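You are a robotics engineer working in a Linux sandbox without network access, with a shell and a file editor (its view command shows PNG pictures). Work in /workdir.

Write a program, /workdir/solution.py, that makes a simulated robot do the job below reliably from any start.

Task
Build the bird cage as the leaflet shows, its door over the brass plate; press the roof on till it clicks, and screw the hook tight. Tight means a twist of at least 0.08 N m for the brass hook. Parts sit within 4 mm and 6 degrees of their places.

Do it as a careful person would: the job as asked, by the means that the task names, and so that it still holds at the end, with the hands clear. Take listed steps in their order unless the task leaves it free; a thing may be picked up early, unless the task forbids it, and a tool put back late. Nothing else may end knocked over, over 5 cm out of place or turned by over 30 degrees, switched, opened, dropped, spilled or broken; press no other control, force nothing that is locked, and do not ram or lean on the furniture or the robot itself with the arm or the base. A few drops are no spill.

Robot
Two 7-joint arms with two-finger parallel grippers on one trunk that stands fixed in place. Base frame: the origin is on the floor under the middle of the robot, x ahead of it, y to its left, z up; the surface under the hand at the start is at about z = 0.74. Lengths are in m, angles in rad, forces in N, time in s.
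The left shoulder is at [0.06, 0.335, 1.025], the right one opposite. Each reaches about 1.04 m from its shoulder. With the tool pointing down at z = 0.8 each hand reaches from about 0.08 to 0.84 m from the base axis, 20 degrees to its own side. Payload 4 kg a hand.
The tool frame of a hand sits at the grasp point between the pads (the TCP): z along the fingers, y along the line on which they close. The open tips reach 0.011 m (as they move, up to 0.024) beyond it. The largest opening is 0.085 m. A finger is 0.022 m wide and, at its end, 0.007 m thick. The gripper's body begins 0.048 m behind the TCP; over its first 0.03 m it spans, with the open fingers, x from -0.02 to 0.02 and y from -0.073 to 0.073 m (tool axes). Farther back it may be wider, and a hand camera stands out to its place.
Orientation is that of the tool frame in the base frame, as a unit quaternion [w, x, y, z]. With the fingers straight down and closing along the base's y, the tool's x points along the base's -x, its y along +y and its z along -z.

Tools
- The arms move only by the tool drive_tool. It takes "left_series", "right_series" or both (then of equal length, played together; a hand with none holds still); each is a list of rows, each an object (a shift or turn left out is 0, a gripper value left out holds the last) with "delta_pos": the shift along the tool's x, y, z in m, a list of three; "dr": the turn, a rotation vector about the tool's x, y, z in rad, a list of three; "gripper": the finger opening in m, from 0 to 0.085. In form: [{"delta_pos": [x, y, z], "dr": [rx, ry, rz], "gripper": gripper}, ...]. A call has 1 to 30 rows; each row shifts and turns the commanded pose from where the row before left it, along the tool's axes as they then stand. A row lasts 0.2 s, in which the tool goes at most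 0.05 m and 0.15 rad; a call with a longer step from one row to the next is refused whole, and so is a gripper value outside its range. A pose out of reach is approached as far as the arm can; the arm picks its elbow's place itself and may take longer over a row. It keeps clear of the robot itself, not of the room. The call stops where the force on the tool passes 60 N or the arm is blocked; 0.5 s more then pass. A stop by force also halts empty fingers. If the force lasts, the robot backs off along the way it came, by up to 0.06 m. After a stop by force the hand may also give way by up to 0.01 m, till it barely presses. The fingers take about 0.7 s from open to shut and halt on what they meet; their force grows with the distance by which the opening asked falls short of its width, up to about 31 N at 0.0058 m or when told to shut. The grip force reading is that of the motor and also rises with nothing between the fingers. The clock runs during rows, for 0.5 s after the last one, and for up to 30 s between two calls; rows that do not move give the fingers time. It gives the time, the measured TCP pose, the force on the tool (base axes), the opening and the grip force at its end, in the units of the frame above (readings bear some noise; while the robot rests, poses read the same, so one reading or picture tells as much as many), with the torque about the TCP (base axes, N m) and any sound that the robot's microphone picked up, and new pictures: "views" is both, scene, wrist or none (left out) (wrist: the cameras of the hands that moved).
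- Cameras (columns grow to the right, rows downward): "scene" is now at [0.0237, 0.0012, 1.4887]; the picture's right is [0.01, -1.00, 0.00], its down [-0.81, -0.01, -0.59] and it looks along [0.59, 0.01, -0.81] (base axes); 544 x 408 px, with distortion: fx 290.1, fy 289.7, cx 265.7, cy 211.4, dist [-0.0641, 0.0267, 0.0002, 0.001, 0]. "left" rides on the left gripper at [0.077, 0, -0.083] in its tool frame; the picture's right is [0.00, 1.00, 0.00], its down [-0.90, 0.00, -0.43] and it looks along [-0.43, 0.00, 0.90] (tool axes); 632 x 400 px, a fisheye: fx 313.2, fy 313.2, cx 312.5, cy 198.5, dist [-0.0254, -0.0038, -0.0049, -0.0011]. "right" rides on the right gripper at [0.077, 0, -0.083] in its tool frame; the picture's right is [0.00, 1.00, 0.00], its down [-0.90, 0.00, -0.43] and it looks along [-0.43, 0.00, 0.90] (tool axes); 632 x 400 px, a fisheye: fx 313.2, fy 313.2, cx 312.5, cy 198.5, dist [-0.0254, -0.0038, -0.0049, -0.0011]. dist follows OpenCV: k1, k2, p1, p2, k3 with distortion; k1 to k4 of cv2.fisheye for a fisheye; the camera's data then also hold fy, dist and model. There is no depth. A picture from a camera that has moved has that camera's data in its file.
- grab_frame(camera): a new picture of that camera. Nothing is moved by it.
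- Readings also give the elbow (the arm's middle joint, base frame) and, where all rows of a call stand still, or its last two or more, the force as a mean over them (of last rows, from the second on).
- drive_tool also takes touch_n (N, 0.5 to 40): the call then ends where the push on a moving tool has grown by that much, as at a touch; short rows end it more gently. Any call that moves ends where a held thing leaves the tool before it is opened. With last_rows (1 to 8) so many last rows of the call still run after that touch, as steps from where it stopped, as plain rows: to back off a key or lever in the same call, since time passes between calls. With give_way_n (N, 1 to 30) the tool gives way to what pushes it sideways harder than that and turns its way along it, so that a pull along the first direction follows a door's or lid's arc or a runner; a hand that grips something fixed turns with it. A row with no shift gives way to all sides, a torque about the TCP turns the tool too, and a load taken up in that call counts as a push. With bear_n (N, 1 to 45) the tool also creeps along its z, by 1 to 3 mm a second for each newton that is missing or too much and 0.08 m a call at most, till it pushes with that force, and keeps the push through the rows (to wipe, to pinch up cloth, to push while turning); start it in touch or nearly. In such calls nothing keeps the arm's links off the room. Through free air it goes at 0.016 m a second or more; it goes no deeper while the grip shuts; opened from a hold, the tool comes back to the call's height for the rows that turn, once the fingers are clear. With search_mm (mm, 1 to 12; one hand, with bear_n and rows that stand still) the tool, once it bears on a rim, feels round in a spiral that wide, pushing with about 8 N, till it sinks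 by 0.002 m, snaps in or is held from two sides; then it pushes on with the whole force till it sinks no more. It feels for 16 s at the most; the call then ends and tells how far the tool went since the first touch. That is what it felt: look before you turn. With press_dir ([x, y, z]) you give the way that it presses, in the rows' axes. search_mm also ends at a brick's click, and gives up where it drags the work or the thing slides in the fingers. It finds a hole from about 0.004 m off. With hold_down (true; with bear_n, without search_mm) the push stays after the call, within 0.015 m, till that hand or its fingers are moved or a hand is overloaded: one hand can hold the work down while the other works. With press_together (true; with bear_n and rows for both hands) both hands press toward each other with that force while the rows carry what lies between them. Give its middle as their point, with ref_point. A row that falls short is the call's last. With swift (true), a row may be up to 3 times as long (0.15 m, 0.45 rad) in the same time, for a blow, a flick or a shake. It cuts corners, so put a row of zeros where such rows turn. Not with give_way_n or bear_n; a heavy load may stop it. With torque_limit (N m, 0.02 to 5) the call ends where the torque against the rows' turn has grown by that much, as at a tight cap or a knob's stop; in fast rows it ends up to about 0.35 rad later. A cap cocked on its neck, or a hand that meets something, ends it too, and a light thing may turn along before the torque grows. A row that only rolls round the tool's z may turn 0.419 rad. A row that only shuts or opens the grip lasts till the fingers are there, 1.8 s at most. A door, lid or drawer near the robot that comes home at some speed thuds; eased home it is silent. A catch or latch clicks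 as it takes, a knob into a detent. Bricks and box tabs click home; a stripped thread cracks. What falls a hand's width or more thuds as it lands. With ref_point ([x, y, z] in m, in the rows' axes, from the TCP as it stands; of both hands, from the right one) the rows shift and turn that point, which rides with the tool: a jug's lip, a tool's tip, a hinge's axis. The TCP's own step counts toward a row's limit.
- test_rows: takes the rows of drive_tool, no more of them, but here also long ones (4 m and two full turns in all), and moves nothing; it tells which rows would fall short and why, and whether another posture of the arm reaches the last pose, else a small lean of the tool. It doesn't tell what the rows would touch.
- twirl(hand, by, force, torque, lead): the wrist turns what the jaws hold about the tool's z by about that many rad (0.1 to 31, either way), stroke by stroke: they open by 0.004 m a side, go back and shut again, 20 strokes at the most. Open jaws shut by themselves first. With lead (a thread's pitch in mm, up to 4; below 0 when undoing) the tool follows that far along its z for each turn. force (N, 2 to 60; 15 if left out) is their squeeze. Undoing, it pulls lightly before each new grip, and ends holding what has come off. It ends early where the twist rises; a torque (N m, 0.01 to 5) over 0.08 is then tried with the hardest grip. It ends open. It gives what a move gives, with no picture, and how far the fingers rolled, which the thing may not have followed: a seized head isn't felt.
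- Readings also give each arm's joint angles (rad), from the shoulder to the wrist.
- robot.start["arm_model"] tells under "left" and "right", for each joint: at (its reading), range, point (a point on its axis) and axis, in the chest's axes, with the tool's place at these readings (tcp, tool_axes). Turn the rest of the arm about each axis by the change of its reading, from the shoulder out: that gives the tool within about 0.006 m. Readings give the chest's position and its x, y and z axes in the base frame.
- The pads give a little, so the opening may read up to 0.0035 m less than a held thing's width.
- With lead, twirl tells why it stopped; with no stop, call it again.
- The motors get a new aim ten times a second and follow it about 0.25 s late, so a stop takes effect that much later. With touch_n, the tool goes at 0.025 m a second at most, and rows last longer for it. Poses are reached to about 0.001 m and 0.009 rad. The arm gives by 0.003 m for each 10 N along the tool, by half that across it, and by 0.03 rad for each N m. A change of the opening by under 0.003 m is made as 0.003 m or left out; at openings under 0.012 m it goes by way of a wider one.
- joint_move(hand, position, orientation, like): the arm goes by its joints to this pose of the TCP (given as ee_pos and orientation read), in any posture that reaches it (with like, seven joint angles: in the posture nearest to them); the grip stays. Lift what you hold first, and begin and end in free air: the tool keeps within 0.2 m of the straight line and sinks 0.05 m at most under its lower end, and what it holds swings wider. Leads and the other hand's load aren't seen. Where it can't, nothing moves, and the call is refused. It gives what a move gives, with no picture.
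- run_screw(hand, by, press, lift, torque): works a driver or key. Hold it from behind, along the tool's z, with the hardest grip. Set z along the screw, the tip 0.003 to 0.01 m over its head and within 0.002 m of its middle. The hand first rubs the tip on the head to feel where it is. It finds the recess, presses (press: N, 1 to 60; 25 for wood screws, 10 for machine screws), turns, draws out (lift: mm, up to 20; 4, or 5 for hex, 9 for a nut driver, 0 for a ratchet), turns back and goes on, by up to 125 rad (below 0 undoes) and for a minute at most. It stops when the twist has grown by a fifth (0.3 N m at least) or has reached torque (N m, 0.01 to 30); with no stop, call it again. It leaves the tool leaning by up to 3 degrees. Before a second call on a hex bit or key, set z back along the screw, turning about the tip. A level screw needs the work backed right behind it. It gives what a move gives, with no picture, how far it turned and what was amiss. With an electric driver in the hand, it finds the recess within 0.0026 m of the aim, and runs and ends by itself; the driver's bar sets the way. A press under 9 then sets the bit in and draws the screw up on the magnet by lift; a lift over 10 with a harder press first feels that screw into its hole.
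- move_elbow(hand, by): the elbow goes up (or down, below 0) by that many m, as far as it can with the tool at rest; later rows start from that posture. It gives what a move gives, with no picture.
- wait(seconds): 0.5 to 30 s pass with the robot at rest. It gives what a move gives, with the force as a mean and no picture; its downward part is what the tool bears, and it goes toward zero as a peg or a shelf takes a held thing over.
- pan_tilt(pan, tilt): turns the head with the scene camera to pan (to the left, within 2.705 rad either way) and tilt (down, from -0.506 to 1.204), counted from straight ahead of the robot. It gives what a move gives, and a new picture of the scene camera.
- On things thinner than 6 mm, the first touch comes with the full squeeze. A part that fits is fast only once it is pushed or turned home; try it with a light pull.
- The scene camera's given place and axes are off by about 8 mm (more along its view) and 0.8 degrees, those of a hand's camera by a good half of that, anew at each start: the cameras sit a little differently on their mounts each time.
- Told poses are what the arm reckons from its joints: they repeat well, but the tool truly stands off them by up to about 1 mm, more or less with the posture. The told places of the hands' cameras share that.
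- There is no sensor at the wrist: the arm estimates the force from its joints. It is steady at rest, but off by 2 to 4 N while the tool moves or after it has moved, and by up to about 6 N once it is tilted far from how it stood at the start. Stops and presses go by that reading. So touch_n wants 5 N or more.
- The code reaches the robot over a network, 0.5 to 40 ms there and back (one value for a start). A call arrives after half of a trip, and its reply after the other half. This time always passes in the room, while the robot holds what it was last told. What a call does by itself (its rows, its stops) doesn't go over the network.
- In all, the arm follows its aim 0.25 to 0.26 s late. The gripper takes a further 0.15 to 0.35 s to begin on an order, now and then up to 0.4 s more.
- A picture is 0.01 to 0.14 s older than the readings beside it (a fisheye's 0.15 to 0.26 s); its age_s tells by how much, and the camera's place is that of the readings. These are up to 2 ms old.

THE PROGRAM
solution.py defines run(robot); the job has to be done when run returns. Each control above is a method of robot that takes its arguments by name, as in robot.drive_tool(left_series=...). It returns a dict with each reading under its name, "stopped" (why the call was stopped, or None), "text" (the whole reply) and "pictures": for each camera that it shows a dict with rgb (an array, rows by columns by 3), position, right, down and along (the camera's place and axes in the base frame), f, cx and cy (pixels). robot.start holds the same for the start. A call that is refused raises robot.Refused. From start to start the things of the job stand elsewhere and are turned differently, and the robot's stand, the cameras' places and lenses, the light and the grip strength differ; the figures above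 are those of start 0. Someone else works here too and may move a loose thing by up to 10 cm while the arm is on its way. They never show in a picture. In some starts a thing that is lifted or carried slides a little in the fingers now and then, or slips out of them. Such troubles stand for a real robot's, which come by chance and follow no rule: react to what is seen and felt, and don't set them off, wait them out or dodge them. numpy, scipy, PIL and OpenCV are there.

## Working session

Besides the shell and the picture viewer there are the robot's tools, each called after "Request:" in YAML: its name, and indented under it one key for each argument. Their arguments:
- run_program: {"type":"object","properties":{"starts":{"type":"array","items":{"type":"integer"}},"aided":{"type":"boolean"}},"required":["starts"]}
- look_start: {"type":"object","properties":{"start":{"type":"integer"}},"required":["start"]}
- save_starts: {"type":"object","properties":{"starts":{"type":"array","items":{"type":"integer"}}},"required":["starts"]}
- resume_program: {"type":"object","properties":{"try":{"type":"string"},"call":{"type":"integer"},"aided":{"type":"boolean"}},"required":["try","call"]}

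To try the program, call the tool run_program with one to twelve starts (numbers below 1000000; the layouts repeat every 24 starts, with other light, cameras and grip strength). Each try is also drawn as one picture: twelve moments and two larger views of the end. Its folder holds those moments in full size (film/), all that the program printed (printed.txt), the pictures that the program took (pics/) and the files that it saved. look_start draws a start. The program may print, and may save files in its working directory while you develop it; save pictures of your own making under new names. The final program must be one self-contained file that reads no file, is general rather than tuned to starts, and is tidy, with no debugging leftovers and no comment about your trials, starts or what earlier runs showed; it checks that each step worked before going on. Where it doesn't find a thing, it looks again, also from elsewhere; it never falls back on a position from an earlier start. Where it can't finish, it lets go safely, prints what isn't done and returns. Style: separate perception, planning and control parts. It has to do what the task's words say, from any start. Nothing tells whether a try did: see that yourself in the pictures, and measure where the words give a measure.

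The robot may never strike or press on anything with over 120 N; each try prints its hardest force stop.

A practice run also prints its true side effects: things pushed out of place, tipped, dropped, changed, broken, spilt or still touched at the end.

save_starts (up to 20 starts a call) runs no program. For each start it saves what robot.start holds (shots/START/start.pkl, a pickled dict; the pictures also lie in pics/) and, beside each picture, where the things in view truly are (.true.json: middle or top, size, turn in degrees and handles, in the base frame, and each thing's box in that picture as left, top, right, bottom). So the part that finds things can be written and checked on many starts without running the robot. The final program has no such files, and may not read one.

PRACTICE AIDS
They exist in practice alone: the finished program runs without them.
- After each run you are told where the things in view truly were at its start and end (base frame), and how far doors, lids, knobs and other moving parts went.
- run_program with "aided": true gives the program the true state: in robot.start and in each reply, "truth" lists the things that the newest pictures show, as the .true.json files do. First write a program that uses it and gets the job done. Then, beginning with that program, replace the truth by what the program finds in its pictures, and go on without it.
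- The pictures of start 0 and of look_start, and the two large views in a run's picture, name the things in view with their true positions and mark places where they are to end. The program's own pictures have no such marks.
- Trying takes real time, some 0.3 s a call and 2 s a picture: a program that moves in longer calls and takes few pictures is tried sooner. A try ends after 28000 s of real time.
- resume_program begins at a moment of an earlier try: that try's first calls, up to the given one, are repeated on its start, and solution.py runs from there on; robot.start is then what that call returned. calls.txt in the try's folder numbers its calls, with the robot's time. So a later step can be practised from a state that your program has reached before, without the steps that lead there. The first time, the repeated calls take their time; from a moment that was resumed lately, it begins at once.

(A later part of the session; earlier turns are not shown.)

```bash
cd /workdir; cat src/80_job.py; cat dev/debug.py; cat dev/lib.py; cat dev/res.py dev/mkres.py dev/lg.sh dev/sum.sh
```

```text
# ======================================================================================
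# Control: the job
# ======================================================================================

FLAT_SLIP = spread(3, 0.8, 3, 0.4, 2.5, 0.4)
ROUND_SLIP = spread(3, 0.8, 3, 1.2, 3, 1.2)
IN_GROOVES = spread(0.7, 0.4, 0.3, 0.15, 0.1, 0.15)


def leaflet(scene):
    """The steps in the leaflet's order."""
    frame = scene.frame

    def grille_step(part, facing):
        return Step(part, GRILLE_GRIPS, lambda: grille_seat(frame.pose, facing), POST_TOP - SILL, {},
                    FLAT_SLIP, (45, 35, 0.26))

    def cup_step(part, side):
        return Step(part, CUP_GRIPS, lambda: scene.back.pose @ shift(*(RING * (side, 1, 1) + (0, 1, -9.5)) * MM),
                    0.010, {scene.back: IN_GROOVES}, ROUND_SLIP, (45, 50, 0.24), 0.006)

    return [
        Step(scene.pan, PAN_GRIPS, lambda: frame.pose @ shift(z=RECESS), SILL - RECESS, {},
             spread(3, 1, 3, 2, 2, 0.5), (45, 55, 0.32)),
        grille_step(scene.sides[0], 90), grille_step(scene.sides[1], -90), grille_step(scene.back, 180),
        cup_step(scene.cups[0], 1), cup_step(scene.cups[1], -1),
        Step(scene.perch, PERCH_GRIPS, lambda: frame.pose @ turn("z", 90) @ shift(z=SILL + 0.076), 0.014,
             {side: IN_GROOVES for side in scene.sides}, spread(3, 0.8, 2, 0.2, 2.5, 0.5), (15, 40, 0.26)),
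        grille_step(scene.front, 0),
        Step(scene.door, DOOR_GRIPS, lambda: scene.front.pose @ shift(0, -0.0063, 0.016), 0.053,
             {scene.front: IN_GROOVES}, ROUND_SLIP, (60, 35, 0.2), -0.012),
        Step(scene.roof, ROOF_GRIPS, lambda: frame.pose @ shift(z=POST_TOP), PIN_TOP - POST_TOP, {},
             spread(3, 1, 3, 1.5, 2.5, 2), (45, 35, 0.3)),
        Step(scene.hook, HOOK_GRIPS, lambda: scene.roof.pose @ shift(z=HUB_TOP + THREAD), STUD_TOP - HUB_TOP - THREAD,
             {scene.roof: spread(0.7, 0.7, 0.5, 0.2, 0.2, 0.3)}, spread(3, 0.8, 2, 1.5, 2.5, 4), (70, 15, 0.19)),
    ]


class Job:
    """Works through the leaflet, looking round and trying again when a step goes wrong."""
    TRIES = 4

    def __init__(self, robot):
        self.crew = Crew(robot)
        self.scene = self.crew.scene
        self.steps = leaflet(self.scene)    # those still to do
        self.rack_home = None

    def run(self):
        crew, scene = self.crew, self.scene
        crew.clear_hands()
        self.persist(crew.survey)
        while self.steps:
            step = self.steps[0]
            self.persist(lambda: self.install(step), step.part)
            self.steps.pop(0)
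            print(f"The {step.part.name} is in place.")
            if step.part is scene.back:
                self.persist(self.return_rack, scene.rack)
        crew.park()

    def persist(self, action, subject=None):
        for tries_left in reversed(range(self.TRIES)):
            try:
                return action()
            except Trouble as trouble:
                print(f"Trouble: {trouble}.")
                fastened = subject in (self.scene.roof, self.scene.hook) and self.scene.frame in self.scene.company(subject)
                if fastened or not tries_left:
                    raise
            if subject:
                self.crew.look_around([subject, self.scene.frame])

    def install(self, step):
        scene = self.scene
        if step.part is not scene.front and step.part in scene.holders[scene.rack]:
            self.fetch_rack(step)
        kind = {CUP: PegHandling, ROOF: RoofHandling, HOOK: HookHandling}.get(step.part.shape, Handling)
        kind(self.crew, step).run()

    def fetch_rack(self, step):
        """Moves the rack if this grille is out of easy reach; if it can, so that the next ones are in reach too."""
        scene, side = self.scene, self.crew.arm_for(self.scene.rack).side
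        plan = plan_transfer(side, step.part, step.seat(), step.grips, scene.things)
        if plan is None or plan.cost > 18:
            seats = [(later.part, later.seat()) for later in self.steps
                     if later.part in scene.holders[scene.rack] and later.part is not scene.front]
            others = scene.scenery(scene.company(scene.rack) + [scene.table])
            for count in range(len(seats), 0, -1):
                if self.drag_rack(reach_price(side, scene.rack, dict(seats[:count]), others)):
                    break

    def return_rack(self):
        if self.rack_home is None:
            return
        for _ in range(3):
            distance, degrees = gap(self.scene.rack.pose, self.rack_home)
            if (distance < 0.02 and degrees < 12) or not self.drag_rack(home_price(self.rack_home)):
                break
        distance, degrees = gap(self.scene.rack.pose, self.rack_home)
        if distance > 0.045 or degrees > 27:
            print("Not done: the grille rack is not back where it stood.")

    def drag_rack(self, price):
        """Draws the rack by its front grille to the place that price likes best. Returns whether there is one."""
        crew, scene = self.crew, self.scene
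        rack, front, arm = scene.rack, scene.front, crew.arm_for(scene.rack)
        riders = scene.company(rack)
        stops = plan_drag(arm.side, rack, front, scene.scenery(riders + [scene.table]), price)
        if stops is None:
            return False
        grip, joints = plan_handle_grip(arm.side, stops, inverse(rack.pose) @ levelled(front.pose))
        crew.grasp(arm, front, GRILLE_GRIPS, grip, joints)
        if self.rack_home is None:
            self.rack_home = rack.pose
        group = Group(riders, rack.pose)
        hold = inverse(rack.pose) @ arm.aim
        arm.follow([pose @ hold for a, b in zip([rack.pose] + stops[1:], stops[1:])
                    for pose in line_path(a, b, 0.008, 2.5)])
        group.pose = at_height(levelled(arm.pose @ inverse(hold)), TABLE_Z)
        group.commit()
        crew.let_go(arm, GRILLE_GRIPS.width + 0.008)
        crew.rise(arm)
        crew.locate(arm, rack, ROUGH)
        return True

    def give_up(self):
        """Sets down what is still held, takes the hands away and tells what is left."""
        print("Not done: " + (", ".join(step.part.name for step in self.steps) or "parking the hands") + ".")
        for arm in self.crew.arms.values():
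            with contextlib.suppress(Trouble):
                if arm.load:
                    arm.sink(TABLE_Z, 0.005, 6)
                    self.crew.let_go(arm, min(arm.opening + 0.01, Arm.WIDE))
            with contextlib.suppress(Trouble):
                self.crew.park(arm)


def run(robot):
    job = Job(robot)
    try:
        job.run()
    except Trouble:
        job.give_up()
    else:
        print("The cage is built, the roof has clicked and the hook is tight.")


# ---------------------------------------------------------------- development only
import pickle, time, sys, traceback
np.set_printoptions(suppress=True, precision=2, linewidth=200)
_log = open('log.txt', 'w')
def log(*a): print(*a, file=_log, flush=True)
def mmdeg(T): return untwist(T) / spread(1, 1, 1, 1, 1, 1)
def xyzyaw(T): return 'None' if T is None else '(%.4f %.4f %.4f y%.2f t%.2f)' % (*T[:3, 3], yaw_of(T), tilt_of(T))
_KN = {'time', 'chest position', 'chest axes', 'head pan, tilt', 'truth'}
DEV = {'calls': 0, 'pics': 0, 'truth': {}, 'tag': '', 'things': None}
_call = Rig.call
def _dev_call(self, control, **a):
    DEV['calls'] += 1
    try: r = _call(self, control, **a)
    except Trouble as e: log('   REFUSED', e, {k: np.round(v, 3) for k, v in a.items() if k in ('position', 'orientation', 'like')}); raise
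    extra = [l for l in r['text'].split('\n') if l.split(':')[0] not in _KN and not l.startswith(('left_', 'right_', 'picture')) and 'joints allow' not in l]
    if control == 'grab_frame':
        cam = a['camera']; d = dict(r['pictures'][cam]); d['cam'] = cam; d['truth'] = r.get('truth'); d['tag'] = DEV['tag']
        d['state'] = {k: v for k, v in self.readings.items() if k not in ('pictures', 'arm_model', 'truth')}
        if DEV['things']: d['things'] = {t.name: t.pose for t in DEV['things']}
        name = 'p%03d' % DEV['pics']; DEV['pics'] += 1; DEV['last'] = d
        pickle.dump(d, open(name + '.pkl', 'wb')); log('  #%d' % DEV['calls'], name, cam, DEV['tag'])
    elif control != 'wait':
        for h in ('left', 'right'):
            if a.get('hand') == h or h + '_series' in a:
                opts = {k: v for k, v in a.items() if k not in ('hand', 'position', 'orientation', 'like') and 'series' not in k}
                log('  #%d' % DEV['calls'], h[0], control[:5], len(a.get(h + '_series', [])), opts or '', r[h + '_ee_pos'], 'F', r[h + '_contact_force'], r[h + '_torque'], 'w', r[h + '_gripper_width'],
                    'q', np.array(r[h + '_joint angles']), 'ey %.2f' % r[h + '_elbow'][1], 't', r['time'])
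    if extra and control != 'grab_frame': log('      >>', ' | '.join(extra)[:400])
    return r
Rig.call = _dev_call
def snap(arm, tag):
    DEV['tag'] = tag; p = arm.look(); DEV['tag'] = ''; return p
def _wrap(cls, name, before=None, after=None):
    f = getattr(cls, name)
    def g(self, *a, **k):
        if before: before(self, *a, **k)
        t = time.process_time(); r = f(self, *a, **k)
        if after: after(self, r, time.process_time() - t, *a, **k)
        return r
    setattr(cls, name, g)
def _fit_done(fit, r, t, *a, **k):
    if DEV.get('quiet'): return
    out = []
    for item, six in zip(fit.free, (fit.state * fit.scale).reshape(-1, 6)):
        if not isinstance(item, Picture): out.append('%s %s' % (item.name, np.round(six / spread(1, 1, 1, 1, 1, 1), 1)))
    sup = ' '.join('%s:' % th.name + '/'.join('%.2f' % fit.support(th, p) for p in fit.pictures) for th in fit.targets)
    log('     FIT', sup, '|', ' '.join(out), 'n', sum(len(t.points) for t in fit.traces))
    ims = []
    for P in fit.pictures:
        im = P.data['rgb']; im = np.clip(im * min(2.0, 110 / np.median(im)), 0, 255).astype(np.uint8); im = cv2.resize(im, None, fx=2, fy=2, interpolation=cv2.INTER_CUBIC)
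        for tr, f in zip(fit.traces, fit.found):
            if tr.picture is P:
                for p, ok in zip((P.project(apply(tr.thing.pose, tr.points))[0] + .5) * 2 - .5, f): cv2.circle(im, (int(p[0] * 16), int(p[1] * 16)), 16, (0, 255, 0) if ok else (255, 0, 0), -1, cv2.LINE_AA, 4)
        ims.append(im[::-1, ::-1] if P.data['down'][2] > 0 else im)
    DEV['fits'] = DEV.get('fits', 0) + 1
    if len({i.shape for i in ims}) == 1: cv2.imwrite('f%03d_p%03d.jpg' % (DEV['fits'], DEV['pics'] - 1), np.vstack(ims)[:, :, ::-1])
_wrap(Fit, 'refine', after=_fit_done)
for _n in ('run', 'lift', 'carry_over', 'insert', 'put_back', 'check'):
    _wrap(Handling, _n, before=lambda self, *a, _n=_n, **k: (log('==', _n, self.part.name, '%s cost %.1f' % (self.arm.side, self.plan.cost) if _n == 'run' else ''), DEV.update(tag=_n + ' ' + self.part.name)))
_wrap(Job, 'install', before=lambda self, step: dump(self))
_wrap(Job, 'drag_rack', before=lambda self, *a: (log('== drag', xyzyaw(self.scene.rack.pose)), DEV.update(tag='drag')), after=lambda self, r, t, *a: log('     DRAGGED', r, xyzyaw(self.scene.rack.pose)))
_wrap(Crew, 'look_around', before=lambda self, *a: (log('== look_around'), DEV.update(tag='around')))
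_wrap(Scene, 'find', before=lambda *a: DEV.update(quiet=True), after=lambda self, r, t, thing, pics: (DEV.update(quiet=False), log('     FIND', thing.name, len(r), xyzyaw(thing.pose), '%.1fs' % t)))
_wrap(Arm, 'bring', before=lambda self, place, step, *a, **k: log('     BRING', np.round(mmdeg(inverse(place) @ self.load.pose), 2)) if step < 0.01 else 0)
_wrap(Handling, 'sight', after=lambda self, r, t, *a, **k: log('     HOLD', np.round(mmdeg(self.arm.hold @ self.plan.grip), 1), '%.1fs' % t))
_wrap(Handling, 'lower', after=lambda self, r, t, *a, **k: log('     LOWERED', r, np.round(mmdeg(inverse(self.goal()) @ self.part.pose), 2)))
_wrap(Handling, 'check', after=lambda self, r, t, thing, place: log('     CHECK', thing.name, np.round(mmdeg(inverse(place()) @ thing.pose), 2), xyzyaw(thing.pose)))
_wrap(Job, '__init__', after=lambda self, r, t, robot: DEV.update(things=self.scene.things))
def _trouble(self, *a): Exception.__init__(self, *a); log('TROUBLE', *a, '#%d' % DEV['calls'])
Trouble.__init__ = _trouble
def dump(job):
    s = job.scene
    st = {'poses': {t.name: t.pose for t in s.things}, 'holders': {h.name: [p.name for p in ps] for h, ps in s.holders.items()}, 'cams': {k: a.camera.pose for k, a in job.crew.arms.items()},
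          'back': {k: a.way_back for k, a in job.crew.arms.items()}, 'rack_home': job.rack_home, 'left': len(job.steps)}
    pickle.dump(st, open('state_%03d.pkl' % DEV['calls'], 'wb'))
def restore(job, st):
    s = job.scene; by = {t.name: t for t in s.things}; A = lambda p: None if p is None else np.array(p)
    for n, p in st['poses'].items(): by[n].pose = A(p)
    s.holders = {by[h]: [by[p] for p in ps] for h, ps in st['holders'].items()}
    for k, p in st['cams'].items(): job.crew.arms[k].camera.pose = A(p); job.crew.arms[k].way_back = A(st['back'][k])
    job.rack_home = A(st['rack_home']); job.steps = job.steps[len(job.steps) - st['left']:]
import glob,pickle,sys,os
for _f in sorted(glob.glob('/workdir/src/*.py')): exec(compile(open(_f).read(),_f,'exec'))
np.set_printoptions(suppress=True,precision=2,linewidth=170)
def load(p): return pickle.load(open(p,'rb'))
def path(p):
    if p.endswith('.pkl'): return p
    r,n=p.split('/'); r,st=(r.split('s')+['*'])[:2]; return glob.glob(f'/workdir/runs/{int(r):03d}_start{st}/{n}.pkl')[0]
def pic(p,cams):
    d=load(path(p)); h=d['cam']; P=Picture(d,cams[h],d['state'].get(h+'_gripper_width')); P.name=p; return P
def save(p,im): cv2.imwrite(p,np.ascontiguousarray(im[:,:,::-1]))
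def sheet(ims,n=3,p='/workdir/pics/v.png'):
    H=max(i.shape[0] for i in ims);W=max(i.shape[1] for i in ims)
    ims=[np.pad(i,((0,H-i.shape[0]+2),(0,W-i.shape[1]+2),(0,0))) for i in ims]
    while len(ims)%n: ims.append(ims[0]*0)
    save(p,np.vstack([np.hstack(ims[i:i+n]) for i in range(0,len(ims),n)]))
def overlay(fit,P,s=2,crop=None,size=None,only=None):
    tr=[(t,f) for t,f in zip(fit.traces,fit.found) if t.picture is P]
    im=P.data['rgb']; g=min(2.0,110/np.median(im)); im=np.clip(im*g,0,255).astype(np.uint8)
    x0=y0=0
    if crop:
        px=np.vstack([t.pixels for t,f in tr if only is None or t.thing in only] or [np.array([[0,0],[631,399]])]); lo=np.maximum(px.min(0)-12,0).astype(int); hi=(px.max(0)+12).astype(int)
        x0,y0=lo; im=im[y0:hi[1],x0:hi[0]]; s=min(size/max(im.shape[:2]),6)
    im=cv2.resize(im,None,fx=s,fy=s,interpolation=cv2.INTER_CUBIC)
    for t,f in tr:
        px=(P.project(apply(t.thing.pose,t.points))[0]-(x0,y0)+0.5)*s-0.5
        for p,ok in zip(px,f): cv2.circle(im,(int(p[0]*16),int(p[1]*16)),16,(0,255,0) if ok else (255,0,0),-1,cv2.LINE_AA,4)
    return im[::-1,::-1].copy() if P.pads is not None else im
def mmdeg(T): return untwist(T)/spread(1,1,1,1,1,1)
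def grid(P,T,w,h,px=500,step=10,o2=(0,0),plane='xy',off=0,label='',gain=None):
    """rectified view of a plane of pose T (mm)"""
    res=w/px; U,V=np.meshgrid(o2[0]-w/2+np.arange(px)*res,o2[1]+h/2-np.arange(int(h/res))*res)
    L=np.full(U.shape+(3,),float(off)); L[...,'xyz'.index(plane[0])]=U; L[...,'xyz'.index(plane[1])]=V
    im=P.sample(P.project(apply(T,L*MM))[0]); im=np.clip(im*(gain or min(2.5,120/np.median(im))),0,255).astype(np.uint8); H=im.shape[0]
    us=np.arange(np.ceil((o2[0]-w/2)/step),(o2[0]+w/2)/step)*step; vs=np.arange(np.ceil((o2[1]-h/2)/step),(o2[1]+h/2)/step)*step
    k=max(1,int(np.ceil(30*res/step)))
    for u in us:
        X=int(round((u-o2[0]+w/2)/res))
        if round(u/step)%k==0: cv2.putText(im,'%d'%u,(X-10,H-4),0,0.36,(255,255,0),1)
        for v in vs: cv2.drawMarker(im,(X,int(round((h/2-(v-o2[1]))/res))),(0,255,255),cv2.MARKER_CROSS,4,1)
    for v in vs: cv2.putText(im,'%d'%v,(1,int(round((h/2-(v-o2[1]))/res))+4),0,0.36,(255,255,0),1)
    cv2.putText(im,label,(40,14),0,0.5,(255,255,255),1)
    return im

from scipy.spatial import cKDTree
def dimfit(pics,items,scenery,free,fingers=False,rounds=4,widths=(2.0,1.5,1.0),sig=2.0,fixed=(),show=True):
    """items: list of (things, builder, dims dict). Fits dims with poses."""
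    targets=[t for th,_,_ in items for t in th]
    fit=Fit(pics,targets,scenery,free,fingers)
    keys=[(i,k) for i,(_,_,d) in enumerate(items) for k in d if k not in fixed]
    d0={ik:items[ik[0]][2][ik[1]] for ik in keys}
    for r in range(rounds):
        for th,b,d in items:
            s=b(**d)
            for t in th: t.shape=s
        band=widths if r<rounds-2 else (1.0,0.8,0.7)
        fit._trace(math.ceil(3*band[0]))
        pert={ik:items[ik[0]][1](**{**items[ik[0]][2],ik[1]:items[ik[0]][2][ik[1]]+1e-5}) for ik in keys}
        JD=[]
        for tr in fit.traces:
            J=np.zeros((len(tr.points),len(keys)))
            if tr.thing in targets:
                eye=apply(inverse(tr.thing.pose),tr.picture.view[:3,3]); E=tr.thing.shape.edges(eye)[0]
                idx=cKDTree(E).query(tr.points)[1]; g=tr.linearise()[2]@tr.thing.pose[:3,:3]
                for j,ik in enumerate(keys):
                    if tr.thing in items[ik[0]][0]:
                        E2=pert[ik].edges(eye)[0]
                        if len(E2)!=len(E): continue
                        J[:,j]=(((E2-E)[idx]/1e-5)*g).sum(1)
            JD.append(J)
        JD=np.vstack(JD)*sig
        ev=np.vstack([t.evidence for t in fit.traces]); pl=np.vstack([t.places for t in fit.traces])
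        x0=np.array([(items[i][2][k]-d0[i,k])/sig for i,k in keys]); x=x0.copy(); n=len(fit.state)
        for w in np.repeat(band,2):
            off,rows=fit._linearise(); off=off+JD@(x-x0); A=np.c_[rows,JD]
            ms=pl-off[:,None]; W=ev*np.exp(-0.5*(ms/w)**2); best=np.arange(len(A)),W.argmax(1); m,wt=ms[best],W[best]
            H=A.T@(A*wt[:,None])+np.eye(A.shape[1]); st=np.r_[fit.state,x]; st=st+np.linalg.solve(H,A.T@(wt*m)-st)
            fit._set(st[:n]); x=st[n:]
        for (i,k),v in zip(keys,x): items[i][2][k]=d0[i,k]+v*sig
    sd=np.sqrt(np.diag(np.linalg.inv(H)))[n:]*sig
    for th,b,d in items:
        s=b(**d)
        for t in th: t.shape=s
    if show: print(' '.join(f'{k}={items[i][2][k]:.1f}({s:.1f})' for (i,k),s in zip(keys,sd)),' rms',np.sqrt((wt*m*m).sum()/wt.sum()).round(2))
    return fit.refine((1.0,0.8))
def wireframe(P,things,scenery,centre,size,px=440,gain=None,draw=True,label=''):
    """a zoomed virtual pinhole view at centre (size m wide) with the model's visible edges"""
    eye=P.view[:3,3]; z=unit(np.array(centre)-eye); x=unit(np.cross(z,UP if abs(z[2])<.97 else [1,0,0])); y=np.cross(z,x); D=np.linalg.norm(centre-eye)
    U,V=np.meshgrid(*[(np.arange(px)-px/2)*size/px]*2)
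    im=P.sample(P.project(np.array(centre)+U[...,None]*x+V[...,None]*y)[0]); im=np.clip(im*(gain or min(3,115/np.median(im))),0,255).astype(np.uint8)
    for t in things if draw else []:
        s=Shape(t.shape.solids,size/MM/70); pts=apply(t.pose,s.edges(apply(inverse(t.pose),eye))[0]); r=pts-eye
        uv=np.c_[r@x,r@y]/(r@z)[:,None]*D*px/size+px/2; k=((uv>0)&(uv<px)).all(1); r,uv=r[k],uv[k]
        if not len(r): continue
        dep=first_hits(list({*scenery,t}),eye,unit(r))[0]
        for p in uv[dep>np.linalg.norm(r,axis=1)-0.0004]: cv2.circle(im,(int(p[0]*16),int(p[1]*16)),10,(0,255,255),-1,cv2.LINE_AA,4)
    cv2.putText(im,label or P.name,(4,14),0,0.45,(255,255,0),1)
    return im
def show(names,n=3,s=1.0,gain=None):
    ims=[]
    for nm in names:
        d=load(path(nm)); im=d['rgb']; g=gain or min(2.0,110/np.median(im)); im=np.clip(im*g,0,255).astype(np.uint8)
        if d['down'][2]>0: im=im[::-1,::-1]
        im=cv2.resize(im,None,fx=s,fy=s,interpolation=cv2.INTER_CUBIC); cv2.putText(im,nm+' '+d.get('tag',''),(4,14),0,0.5,(255,255,0),1); ims.append(im)
    sheet(ims,n)
def cams0():
    cams={h:Camera(h) for h in('left','right')}
    cams['left'].pose=twist(spread(2.8,2.2,-1.8,-.48,-.54,0)); cams['right'].pose=twist(spread(-.5,-6,-2.8,-.36,.1,.32)); return cams
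def toolpose(nm,h):
    s=load(path(nm))['state']; T=shift(*s[h+'_ee_pos']); T[:3,:3]=Rotation.from_quat(np.roll(s[h+'_orientation'],-1)).as_matrix(); return T
def scene_at(nm,cams=None):
    """Scene with the poses believed when the picture was taken"""
    s=Scene(); d=load(path(nm))
    for t in s.things: t.pose=d['things'][t.name]
    return s
exec(open('/workdir/dev/truth.py').read())
def by_key(s): return dict(frame=s.frame, pan=s.pan, rack=s.rack, front=s.front, side1=s.sides[0], side2=s.sides[1], back=s.back, cup1=s.cups[0], cup2=s.cups[1], perch=s.perch, pholder=s.perch_holder, door=s.door, dholder=s.door_holder, roof=s.roof, hook=s.hook)
def shot_scene(n):
    W=truth_things(shot_truth(n)); s=Scene()
    for k,t in by_key(s).items(): t.pose=W[k].pose
    return s
def shot_pic(n,h):
    st=load(f'/workdir/shots/{n}/start.pkl'); cam=Camera(h); P=Picture(st['pictures'][h],cam,st.get(h+'_gripper_width')); P.name=f's{n}{h[0]}'
    if h!='scene': Fit([P],[],[],{cam:MOUNT_ERROR},True).search(40).search(24).search(10).refine()
    return P
def material_samples(P,s,out):
    pts=np.vstack([apply(t.pose,t.shape.cloud) for t in s.things]+[np.c_[np.random.rand(3000,2)*(.6,1.1)+(.44,-.57),np.full(3000,.74)]]); eye=P.view[:3,3]
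    pts=pts+np.random.randn(*pts.shape)*.004; px,ins=P.project(pts); pts,px=pts[ins],px[ins]; r=unit(pts-eye)
    sc=s.scenery()+([Thing('h',P.pads,P.tool)] if P.pads else [])
    d,m,_=first_hits(sc,eye,r); ok=np.ones(len(r),bool); a=unit(np.cross(r,[.3,.2,1])); b=np.cross(r,a)
    for v in(a,-a,b,-b): ok&=first_hits(sc,eye,unit(r+v*1.8/313))[1]==m
    T=P.tones(P.sample(px[None])[0])
    for k,i in MATERIAL.items():
        if (ok&(m==i)).sum()>8: out.setdefault(k,[]).append((P.name,T[ok&(m==i)]))
def cams0():
    cams={h:Camera(h) for h in('left','right')}
    for h,p in load('/workdir/dev/cams0.pkl').items(): cams[h].pose=p
    return cams
from rd import rundir
def state_scene(run,call=None):
    """Scene and cameras from the last state dump at or before call"""
    fs=sorted(glob.glob(rundir(run)+'/state_*.pkl'),key=lambda f:int(f.split('_')[-1][:-4])); fs=[f for f in fs if call is None or int(f.split('_')[-1][:-4])<=call]
    st=load(fs[-1]); s=Scene(); by={t.name:t for t in s.things}
    def orth(p):
        if p is None: return None
        p=np.array(p); u,_,v=np.linalg.svd(p[:3,:3]); p[:3,:3]=u@v; return p
    for n,p in st['poses'].items(): by[n].pose=orth(p)
    s.holders={by[h]:[by[p] for p in ps] for h,ps in st['holders'].items()}
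    cams={h:Camera(h) for h in('left','right')}
    for k,p in st['cams'].items(): cams[k].pose=p
    return s,cams
def xyzyaw(T): return 'None' if T is None else '(%.4f %.4f %.4f y%.2f t%.2f)' % (*T[:3, 3], yaw_of(T), tilt_of(T))
FITS=[]
_ref=Fit.refine
def _r(self,*a,**k):
    r=_ref(self,*a,**k); FITS.append(self); self.poses={t:t.pose for t in self.targets}
    if VERBOSE: print('  FIT',' '.join('%s %s:'%(t.name,xyzyaw(t.pose))+'/'.join('%.2f'%self.support(t,p) for p in self.pictures) for t in self.targets),'n',sum(len(t.points) for t in self.traces))
    return r
Fit.refine=_r; VERBOSE=False
def fitpics(fit,**k):
    for t,p in fit.poses.items(): t.pose=p
    return [overlay(fit,P,**k) for P in fit.pictures]
_run0 = Job.run
def _resumed(self):
    restore(self, ST); self.crew.clear_hands = lambda: None; self.crew.survey = lambda: None; _run0(self)
Job.run = _resumed
"""mkres.py run call -> dev/_st.py with ST = state"""
import sys,glob,pickle,numpy as np
from rd import rundir
st=pickle.load(open(rundir(sys.argv[1])+'/state_%03d.pkl'%int(sys.argv[2]),'rb'))
def c(x):
    if isinstance(x,dict): return {k:c(v) for k,v in x.items()}
    if isinstance(x,np.ndarray): return x.tolist()
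    return x
open('/workdir/dev/_st.py','w').write('ST = '+repr(c(st))+'\n')
#!/bin/bash
# lg.sh RUN[sSTART] [from-pattern] [width]: compact log
r=${1%%s*}; s='*'; [[ $1 == *s* ]] && s=start${1##*s}
f=$(ls -d /workdir/runs/$(printf %03d $r)_$s)/log.txt
sed -E 's/ q \[[^]]*\]//; s/ +/ /g' $f | awk -v p="$2" 'p==""||s||$0~p{s=1;print}' | grep -v ' p[0-9][0-9][0-9] ' | cut -c1-${3:-170}
#!/bin/bash
# sum.sh RUN: key lines for each start
for d in $(ls -d /workdir/runs/$(printf %03d $1)_* | sort -V); do echo "=== $(basename $d)"; grep -E "${2:-TROUBLE|== run|CHECK|LOWERED F|DRAGGED|REFUSED|heard|Traceback}" $d/log.txt | sed -E 's/ +/ /g' | cut -c1-${3:-150}; done
```

```bash
cd /workdir; dev/lg.sh 30s7 '== run hook' 230; ls runs/030_start7 | grep state
```

```text
== run hook right cost 8.5
 #602 l drive 5 [0.4843, 0.1122, 1.12] F [2.3, 3.8, -0.6] [-0.37, 0.1, -0.36] w 0.0851 ey 0.33 t 1113.0
 #603 l joint 0 [0.3301, 0.3798, 1.1398] F [0.2, 3.9, -1.9] [-0.37, 0.12, -0.18] w 0.0851 ey 0.33 t 1121.7
 #604 r drive 1 [0.6037, -0.0214, 1.0304] F [-1.2, -0.1, 0.6] [0.04, -0.22, -0.1] w 0.0358 ey -0.19 t 1122.4
 #605 r drive 2 [0.6041, -0.0211, 1.0732] F [0.1, -0.1, -0.5] [-0.07, -0.02, 0.08] w 0.0358 ey -0.19 t 1123.3
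 #606 r joint 0 [0.4639, -0.3235, 1.0297] F [-1.4, 0.4, 0.9] [-0.01, -0.11, 0.09] w 0.0358 ey -0.33 t 1126.1
 #607 r drive 1 [0.4652, -0.323, 1.0301] F [-1.3, -0.6, 0.3] [0.09, -0.22, 0.03] w 0.04 ey -0.33 t 1127.2
 FIT door holder:0.91 | door holder [-1. -0.7 0. 0. 0. 0.5] n 176
 FIT hook:0.84 | hook [-0.5 0.3 0. 0.1 0. -0.5] n 35
 FIT door holder:0.91 | door holder [0.5 0.4 0. 0. 0. 0.3] n 148
 #610 r drive 5 [0.4641, -0.3214, 0.8342] F [-0.5, 0.3, 2.0] [-0.06, -0.02, 0.15] w 0.04 ey -0.33 t 1130.0
 FIT door holder:0.74 | door holder [ 0.4 -0.9 0. 0. 0. -0.1] n 254
 FIT hook:0.81 | hook [-0. -0. 0. -0.1 0. -0.9] n 54
 FIT door holder:0.74 | door holder [-0. -0.1 0. 0. 0. -0. ] n 205
 #613 r drive 1 [0.4622, -0.3216, 0.8248] F [-0.5, -0.1, 0.7] [-0.07, 0.1, 0.25] w 0.04 ey -0.33 t 1132.0
 #614 r drive 8 {'touch_n': 9} [0.4624, -0.3219, 0.7845] F [-0.9, 0.3, -0.8] [-0.06, 0.01, 0.03] w 0.04 ey -0.33 t 1134.1
 #615 r drive 1 [0.4626, -0.3219, 0.7847] F [-0.8, -0.2, -0.8] [0.03, -0.01, -0.03] w 0.0259 ey -0.33 t 1135.2
== lift hook 
 #616 r drive 14 [0.4623, -0.3217, 1.0267] F [-3.0, -0.8, -1.6] [0.05, -0.47, -0.04] w 0.0259 ey -0.33 t 1138.6
 FIT hook:0.89 | hook [-1.1 -0.1 1.6 0.3 -2.2 -1. ] n 57
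 HOLD [-0.9 -0.2 1.5 0.4 -2.2 -0.9] 0.1s
== carry_over hook 
TROUBLE the robot refused joint_move: it found no way there; nothing moved #619
 REFUSED the robot refused joint_move: it found no way there; nothing moved {'position': array([0.55, 0.15, 1.03]), 'orientation': array([ 0.44, 0.52, -0.37, 0.63]), 'like': array([-0.42, 0.93, -0.22, 2.01, 1.51, -1.57, -0.2 ])}
 #620 l joint 0 [0.6005, 0.1473, 1.0834] F [1.9, 3.4, -2.1] [-0.45, 0.03, -0.29] w 0.0851 ey 0.39 t 1145.1
 #621 l drive 3 [0.6062, 0.0885, 1.0669] F [1.1, 3.3, -1.1] [-0.15, 0.12, -0.22] w 0.0851 ey 0.37 t 1146.2
 #622 r drive 14 [0.6162, -0.0198, 1.0284] F [0.2, -1.1, -0.9] [0.09, -0.02, -0.05] w 0.0259 ey -0.18 t 1149.5
 FIT cage frame:0.36/0.47 | cage frame [-1.4 0.5 0. 0. 0. -0.2] n 51
 FIT hook:0.76/0.00 cage frame:0.32/0.58 roof:0.71/0.81 | hook [-0.1 -0.1 1.5 -0.3 0.3 0.2] cage frame [0. 0. 0. 0. 0. 0.] roof [-1.1 1. 0.2 -0.1 0.1 0.3] n 857
 HOLD [-1. -0.3 3. 0.1 -1.8 -0.7] 3.3s
 #627 r drive 1 {'touch_n': 9} [0.6166, -0.0199, 1.0293] F [-1.4, -0.7, -0.2] [0.13, -0.27, -0.22] w 0.0259 ey -0.18 t 1155.6
== insert hook 
 FIT cage frame:0.33/0.59 | cage frame [-0.6 0.5 0. 0. 0. 0. ] n 70
 FIT hook:0.78/0.00 cage frame:0.33/0.58 roof:0.74/0.79 | hook [-0.2 -0.1 -0.8 0.3 0.1 -0.7] cage frame [0. 0. 0. 0. 0. 0.] roof [-1.3 1.2 0.2 -0.1 0.1 0.2] n 845
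 HOLD [-1.3 -0.5 2.3 0.4 -1.7 -1.4] 3.3s
 BRING [ 1.34 0.17 12.52 -0.1 -0.33 0.09]
 #632 r drive 6 {'touch_n': 9} [0.6143, -0.0196, 1.0166] F [-1.4, -0.2, 0.4] [0.09, -0.3, 0.09] w 0.0259 ey -0.18 t 1162.7
 FIT cage frame:0.42/0.45 | cage frame [-0.3 0.3 0. 0. 0. 0.2] n 88
 FIT hook:0.78/0.00 cage frame:0.40/0.50 roof:0.77/0.77 | hook [-0.3 -0.1 0.8 -0.4 0.1 0.5] cage frame [0. 0. 0. 0. 0. 0.] roof [-1.6 1.5 0.1 -0.1 0. 0. ] n 849
 HOLD [-1.5 -0.5 3.2 -0. -1.6 -0.9] 3.3s
 BRING [-1.19 0.47 -0.54 -0.1 -0.31 -0.41]
 #637 r drive 4 {'touch_n': 9} [0.6164, -0.0206, 1.0171] F [-0.5, -0.4, -0.2] [-0.05, 0.05, -0.04] w 0.0259 ey -0.18 t 1169.4
 FIT cage frame:0.26/0.58 | cage frame [-0.2 0.2 0. 0. 0. -0.2] n 62
 FIT hook:0.86/0.00 cage frame:0.30/0.50 roof:0.74/0.79 | hook [-0.3 -0.2 0.1 -0.1 -0.5 0.3] cage frame [0. 0. 0. 0. 0. 0.] roof [-1.6 1.4 0.2 -0.1 -0. 0.2] n 850
 HOLD [-1.8 -0.7 3.2 -0.1 -2.1 -0.6] 3.3s
 BRING [ 0.27 -0.6 -0.02 -0.28 0.73 -0.1 ]
 #642 r drive 4 {'touch_n': 9} [0.6158, -0.0195, 1.0176] F [0.2, 1.7, 0.3] [-0.26, -0.1, 0.04] w 0.0259 ey -0.18 t 1176.1
 FIT cage frame:0.35/0.50 | cage frame [-0.2 0.2 0. 0. 0. 0.2] n 81
 FIT hook:0.82/0.00 cage frame:0.37/0.61 roof:0.76/0.78 | hook [-0.2 0. 0.2 -0.1 0.1 -0. ] cage frame [0. 0. 0. 0. 0. 0.] roof [-1.8 1.8 0.2 -0.1 -0. 0. ] n 846
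 HOLD [-2. -0.7 3.5 -0.2 -2. -0.7] 3.3s
 BRING [ 0.07 0.64 -0.24 -0.13 -0.32 -0.09]
 #647 r drive 4 {'touch_n': 9} [0.6162, -0.0212, 1.0176] F [-1.4, 0.1, -0.1] [-0.17, -0.2, -0.04] w 0.0259 ey -0.19 t 1182.8
 #648 r drive 8 {'touch_n': 6} [0.6155, -0.0207, 1.0105] F [-2.3, 0.5, 0.6] [-0.03, -0.33, 0.03] w 0.0259 ey -0.19 t 1185.2
 >> stopped in row 8 (right hand): the force on the tool changed by as much as was asked; the commanded pose now lies on the row's line, as far along as the tool got
 #649 r drive 4 {'touch_n': 6} [0.6154, -0.0208, 1.0105] F [-2.3, 0.5, 0.8] [-0.02, -0.32, 0.04] w 0.0259 ey -0.19 t 1186.8
 >> stopped in row 4 (right hand): the force on the tool changed by as much as was asked; the commanded pose now lies on the row's line, as far along as the tool got
 LOWERED True [-0.52 -0.47 2.28 0.22 0.02 -0.08]
 #650 r drive 1 [0.6162, -0.0208, 1.0104] F [-1.3, 1.1, -0.3] [-0.23, -0.33, 0.01] w 0.04 ey -0.19 t 1188.0
 #651 r drive 3 [0.6143, -0.02, 1.0064] F [0.0, 0.1, 0.2] [-0.14, 0.07, 0.13] w 0.04 ey -0.18 t 1189.1
 #652 l drive 5 [0.6008, 0.1471, 1.0833] F [2.0, 2.5, -2.7] [-0.38, -0.06, -0.38] w 0.0851 ey 0.39 t 1190.6
 #653 l drive 1 [0.601, 0.1463, 1.1207] F [2.5, 3.5, -0.6] [-0.33, 0.06, -0.41] w 0.0851 ey 0.39 t 1191.3
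 #654 l joint 0 [0.3299, 0.3803, 1.1402] F [1.0, 1.4, 0.7] [-0.04, 0.21, -0.08] w 0.0851 ey 0.33 t 1196.8
 #655 r twirl 0 {'by': 15, 'force': 15, 'torque': 0.18, 'lead': 1.0} [0.6164, -0.0201, 1.0053] F [0.2, 0.4, 0.6] [-0.13, 0.02, -0.04] w 0.0128 ey -0.17 t 1279.1
 >> fingers rolled: 9.529 | strokes: 8
 #656 r twirl 0 {'by': 15, 'force': 15, 'torque': 0.18, 'lead': 1.0} [0.6153, -0.0202, 1.0052] F [-0.7, -0.1, -0.7] [-0.05, -0.06, -0.04] w 0.0128 ey -0.15 t 1340.2
 >> fingers rolled: 14.661 | strokes: 6
 #657 r twirl 0 {'by': 15, 'force': 15, 'torque': 0.18, 'lead': 1.0} [0.6154, -0.0197, 1.005] F [-0.6, -0.3, 0.9] [0.14, -0.05, 0.01] w 0.0128 ey -0.18 t 1427.2
 >> fingers rolled: 6.318 | strokes: 9 | stopped: it turns too hard, or the strokes slip, at about 0.09 N m
 #658 r twirl 0 {'by': 15, 'force': 15, 'torque': 0.18, 'lead': 1.0} [0.616, -0.0194, 1.0082] F [-0.4, 0.2, 1.1] [-0.19, -0.11, -0.07] w 0.0128 ey -0.15 t 1473.7
 >> fingers rolled: 4.904 | strokes: 7 | stopped: it turns too hard, or the strokes slip, at about 0.10 N m
 #659 r twirl 0 {'by': 15, 'force': 15, 'torque': 0.18, 'lead': 1.0} [0.616, -0.0194, 1.0083] F [-0.9, 0.0, 0.3] [-0.09, -0.09, 0.06] w 0.0 ey -0.15 t 1476.0
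 >> fingers rolled: 0.0 | strokes: 0 | stopped: the jaws are shut, and hold nothing
 #660 r twirl 0 {'by': 15, 'force': 15, 'torque': 0.18, 'lead': 1.0} [0.616, -0.0194, 1.0083] F [-0.9, 0.0, 0.2] [-0.09, -0.07, 0.05] w 0.0 ey -0.15 t 1478.1
 >> fingers rolled: 0.0 | strokes: 0 | stopped: the jaws are shut, and hold nothing
 #661 r twirl 0 {'by': 15, 'force': 15, 'torque': 0.18, 'lead': 1.0} [0.616, -0.0194, 1.0083] F [-0.9, 0.0, 0.2] [-0.1, -0.08, 0.05] w 0.0 ey -0.15 t 1480.1
 >> fingers rolled: 0.0 | strokes: 0 | stopped: the jaws are shut, and hold nothing
 #662 r twirl 0 {'by': 15, 'force': 15, 'torque': 0.18, 'lead': 1.0} [0.616, -0.0194, 1.0083] F [-0.9, 0.0, 0.3] [-0.1, -0.07, 0.05] w 0.0 ey -0.15 t 1482.1
 >> fingers rolled: 0.0 | strokes: 0 | stopped: the jaws are shut, and hold nothing
 #663 r twirl 0 {'by': 15, 'force': 15, 'torque': 0.18, 'lead': 1.0} [0.616, -0.0194, 1.0083] F [-0.9, -0.1, 0.2] [-0.1, -0.08, 0.05] w 0.0 ey -0.15 t 1484.1
 >> fingers rolled: 0.0 | strokes: 0 | stopped: the jaws are shut, and hold nothing
 #664 r twirl 0 {'by': 15, 'force': 15, 'torque': 0.18, 'lead': 1.0} [0.616, -0.0194, 1.0083] F [-0.8, -0.1, 0.2] [-0.1, -0.07, 0.06] w 0.0 ey -0.15 t 1486.2
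 >> fingers rolled: 0.0 | strokes: 0 | stopped: the jaws are shut, and hold nothing
 #665 r drive 1 [0.616, -0.0193, 1.0084] F [-1.1, 0.5, 0.6] [-0.1, -0.17, 0.01] w 0.0851 ey -0.15 t 1487.7
 #666 r drive 5 [0.6161, -0.0192, 1.0479] F [-0.4, -0.1, 0.4] [-0.1, -0.13, -0.17] w 0.0851 ey -0.15 t 1489.2
TROUBLE the robot refused joint_move: it found no way there; nothing moved #667
 REFUSED the robot refused joint_move: it found no way there; nothing moved {'position': array([0.56, 0.12, 1.03]), 'orientation': array([ 0.44, 0.52, -0.37, 0.63]), 'like': array([-0.32, 0.93, -0.22, 1.99, 1.42, -1.55, -0.2 ])}
TROUBLE the robot refused joint_move: it found no way there; nothing moved #668
 REFUSED the robot refused joint_move: it found no way there; nothing moved {'position': array([0.6 , 0.13, 1.03]), 'orientation': array([ 0.52, 0.47, -0.43, 0.57]), 'like': array([-0.3 , 1.04, -0.2 , 1.57, 1.66, -1.64, -0.56])}
 #669 l joint 0 [0.5572, 0.1378, 1.0836] F [-0.3, 3.9, -1.5] [-0.38, -0.08, -0.18] w 0.0851 ey 0.39 t 1494.8
 #670 l drive 3 [0.5776, 0.0832, 1.0678] F [-0.9, 2.8, -2.0] [-0.22, -0.15, 0.0] w 0.0851 ey 0.38 t 1495.9
== check hook 
 FIT cage frame:0.35/0.79 | cage frame [-0.4 0.4 0. 0. 0. 0.1] n 80
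 FIT hook:0.34/0.00 cage frame:0.34/0.82 | hook [ 1.8 -0.4 -1. -0.2 -0. 0. ] cage frame [0. 0. 0. 0. 0. 0.] n 170
 FIT hook:0.17/0.39 cage frame:0.38/0.81 | hook [ 1.2 -1.2 -10.8 1.6 0.4 -0. ] cage frame [0. 0. 0. 0. 0. 0.] n 137
 FIT hook:0.26/0.34 cage frame:0.37/0.82 | hook [11.6 7.7 -9.9 -2. 4.7 0.3] cage frame [0. 0. 0. 0. 0. 0.] n 160
 CHECK hook [ 1.8 -0.4 -0.95 -0.21 -0.02 0. ] (0.6154 -0.0194 0.9714 y0.13 t0.02)
TROUBLE the hook did not come tight #674
 #675 l drive 5 [0.5572, 0.1378, 1.0836] F [0.5, 3.4, -0.6] [-0.17, -0.18, -0.31] w 0.0851 ey 0.39 t 1503.8
 #676 l joint 0 [0.3298, 0.3803, 1.1405] F [1.0, 1.1, -0.3] [0.01, 0.18, -0.15] w 0.0851 ey 0.33 t 1509.2
 #677 r drive 1 [0.5909, -0.0341, 1.0752] F [-0.4, -0.4, 0.5] [0.06, -0.09, 0.02] w 0.0851 ey -0.16 t 1510.1
 #678 r joint 0 [0.3296, -0.3795, 1.1399] F [-1.4, -0.9, 0.7] [0.28, -0.13, 0.03] w 0.0851 ey -0.33 t 1517.6
state_042.pkl
state_092.pkl
state_146.pkl
state_225.pkl
state_296.pkl
state_347.pkl
state_393.pkl
state_434.pkl
state_493.pkl
state_550.pkl
state_601.pkl
```

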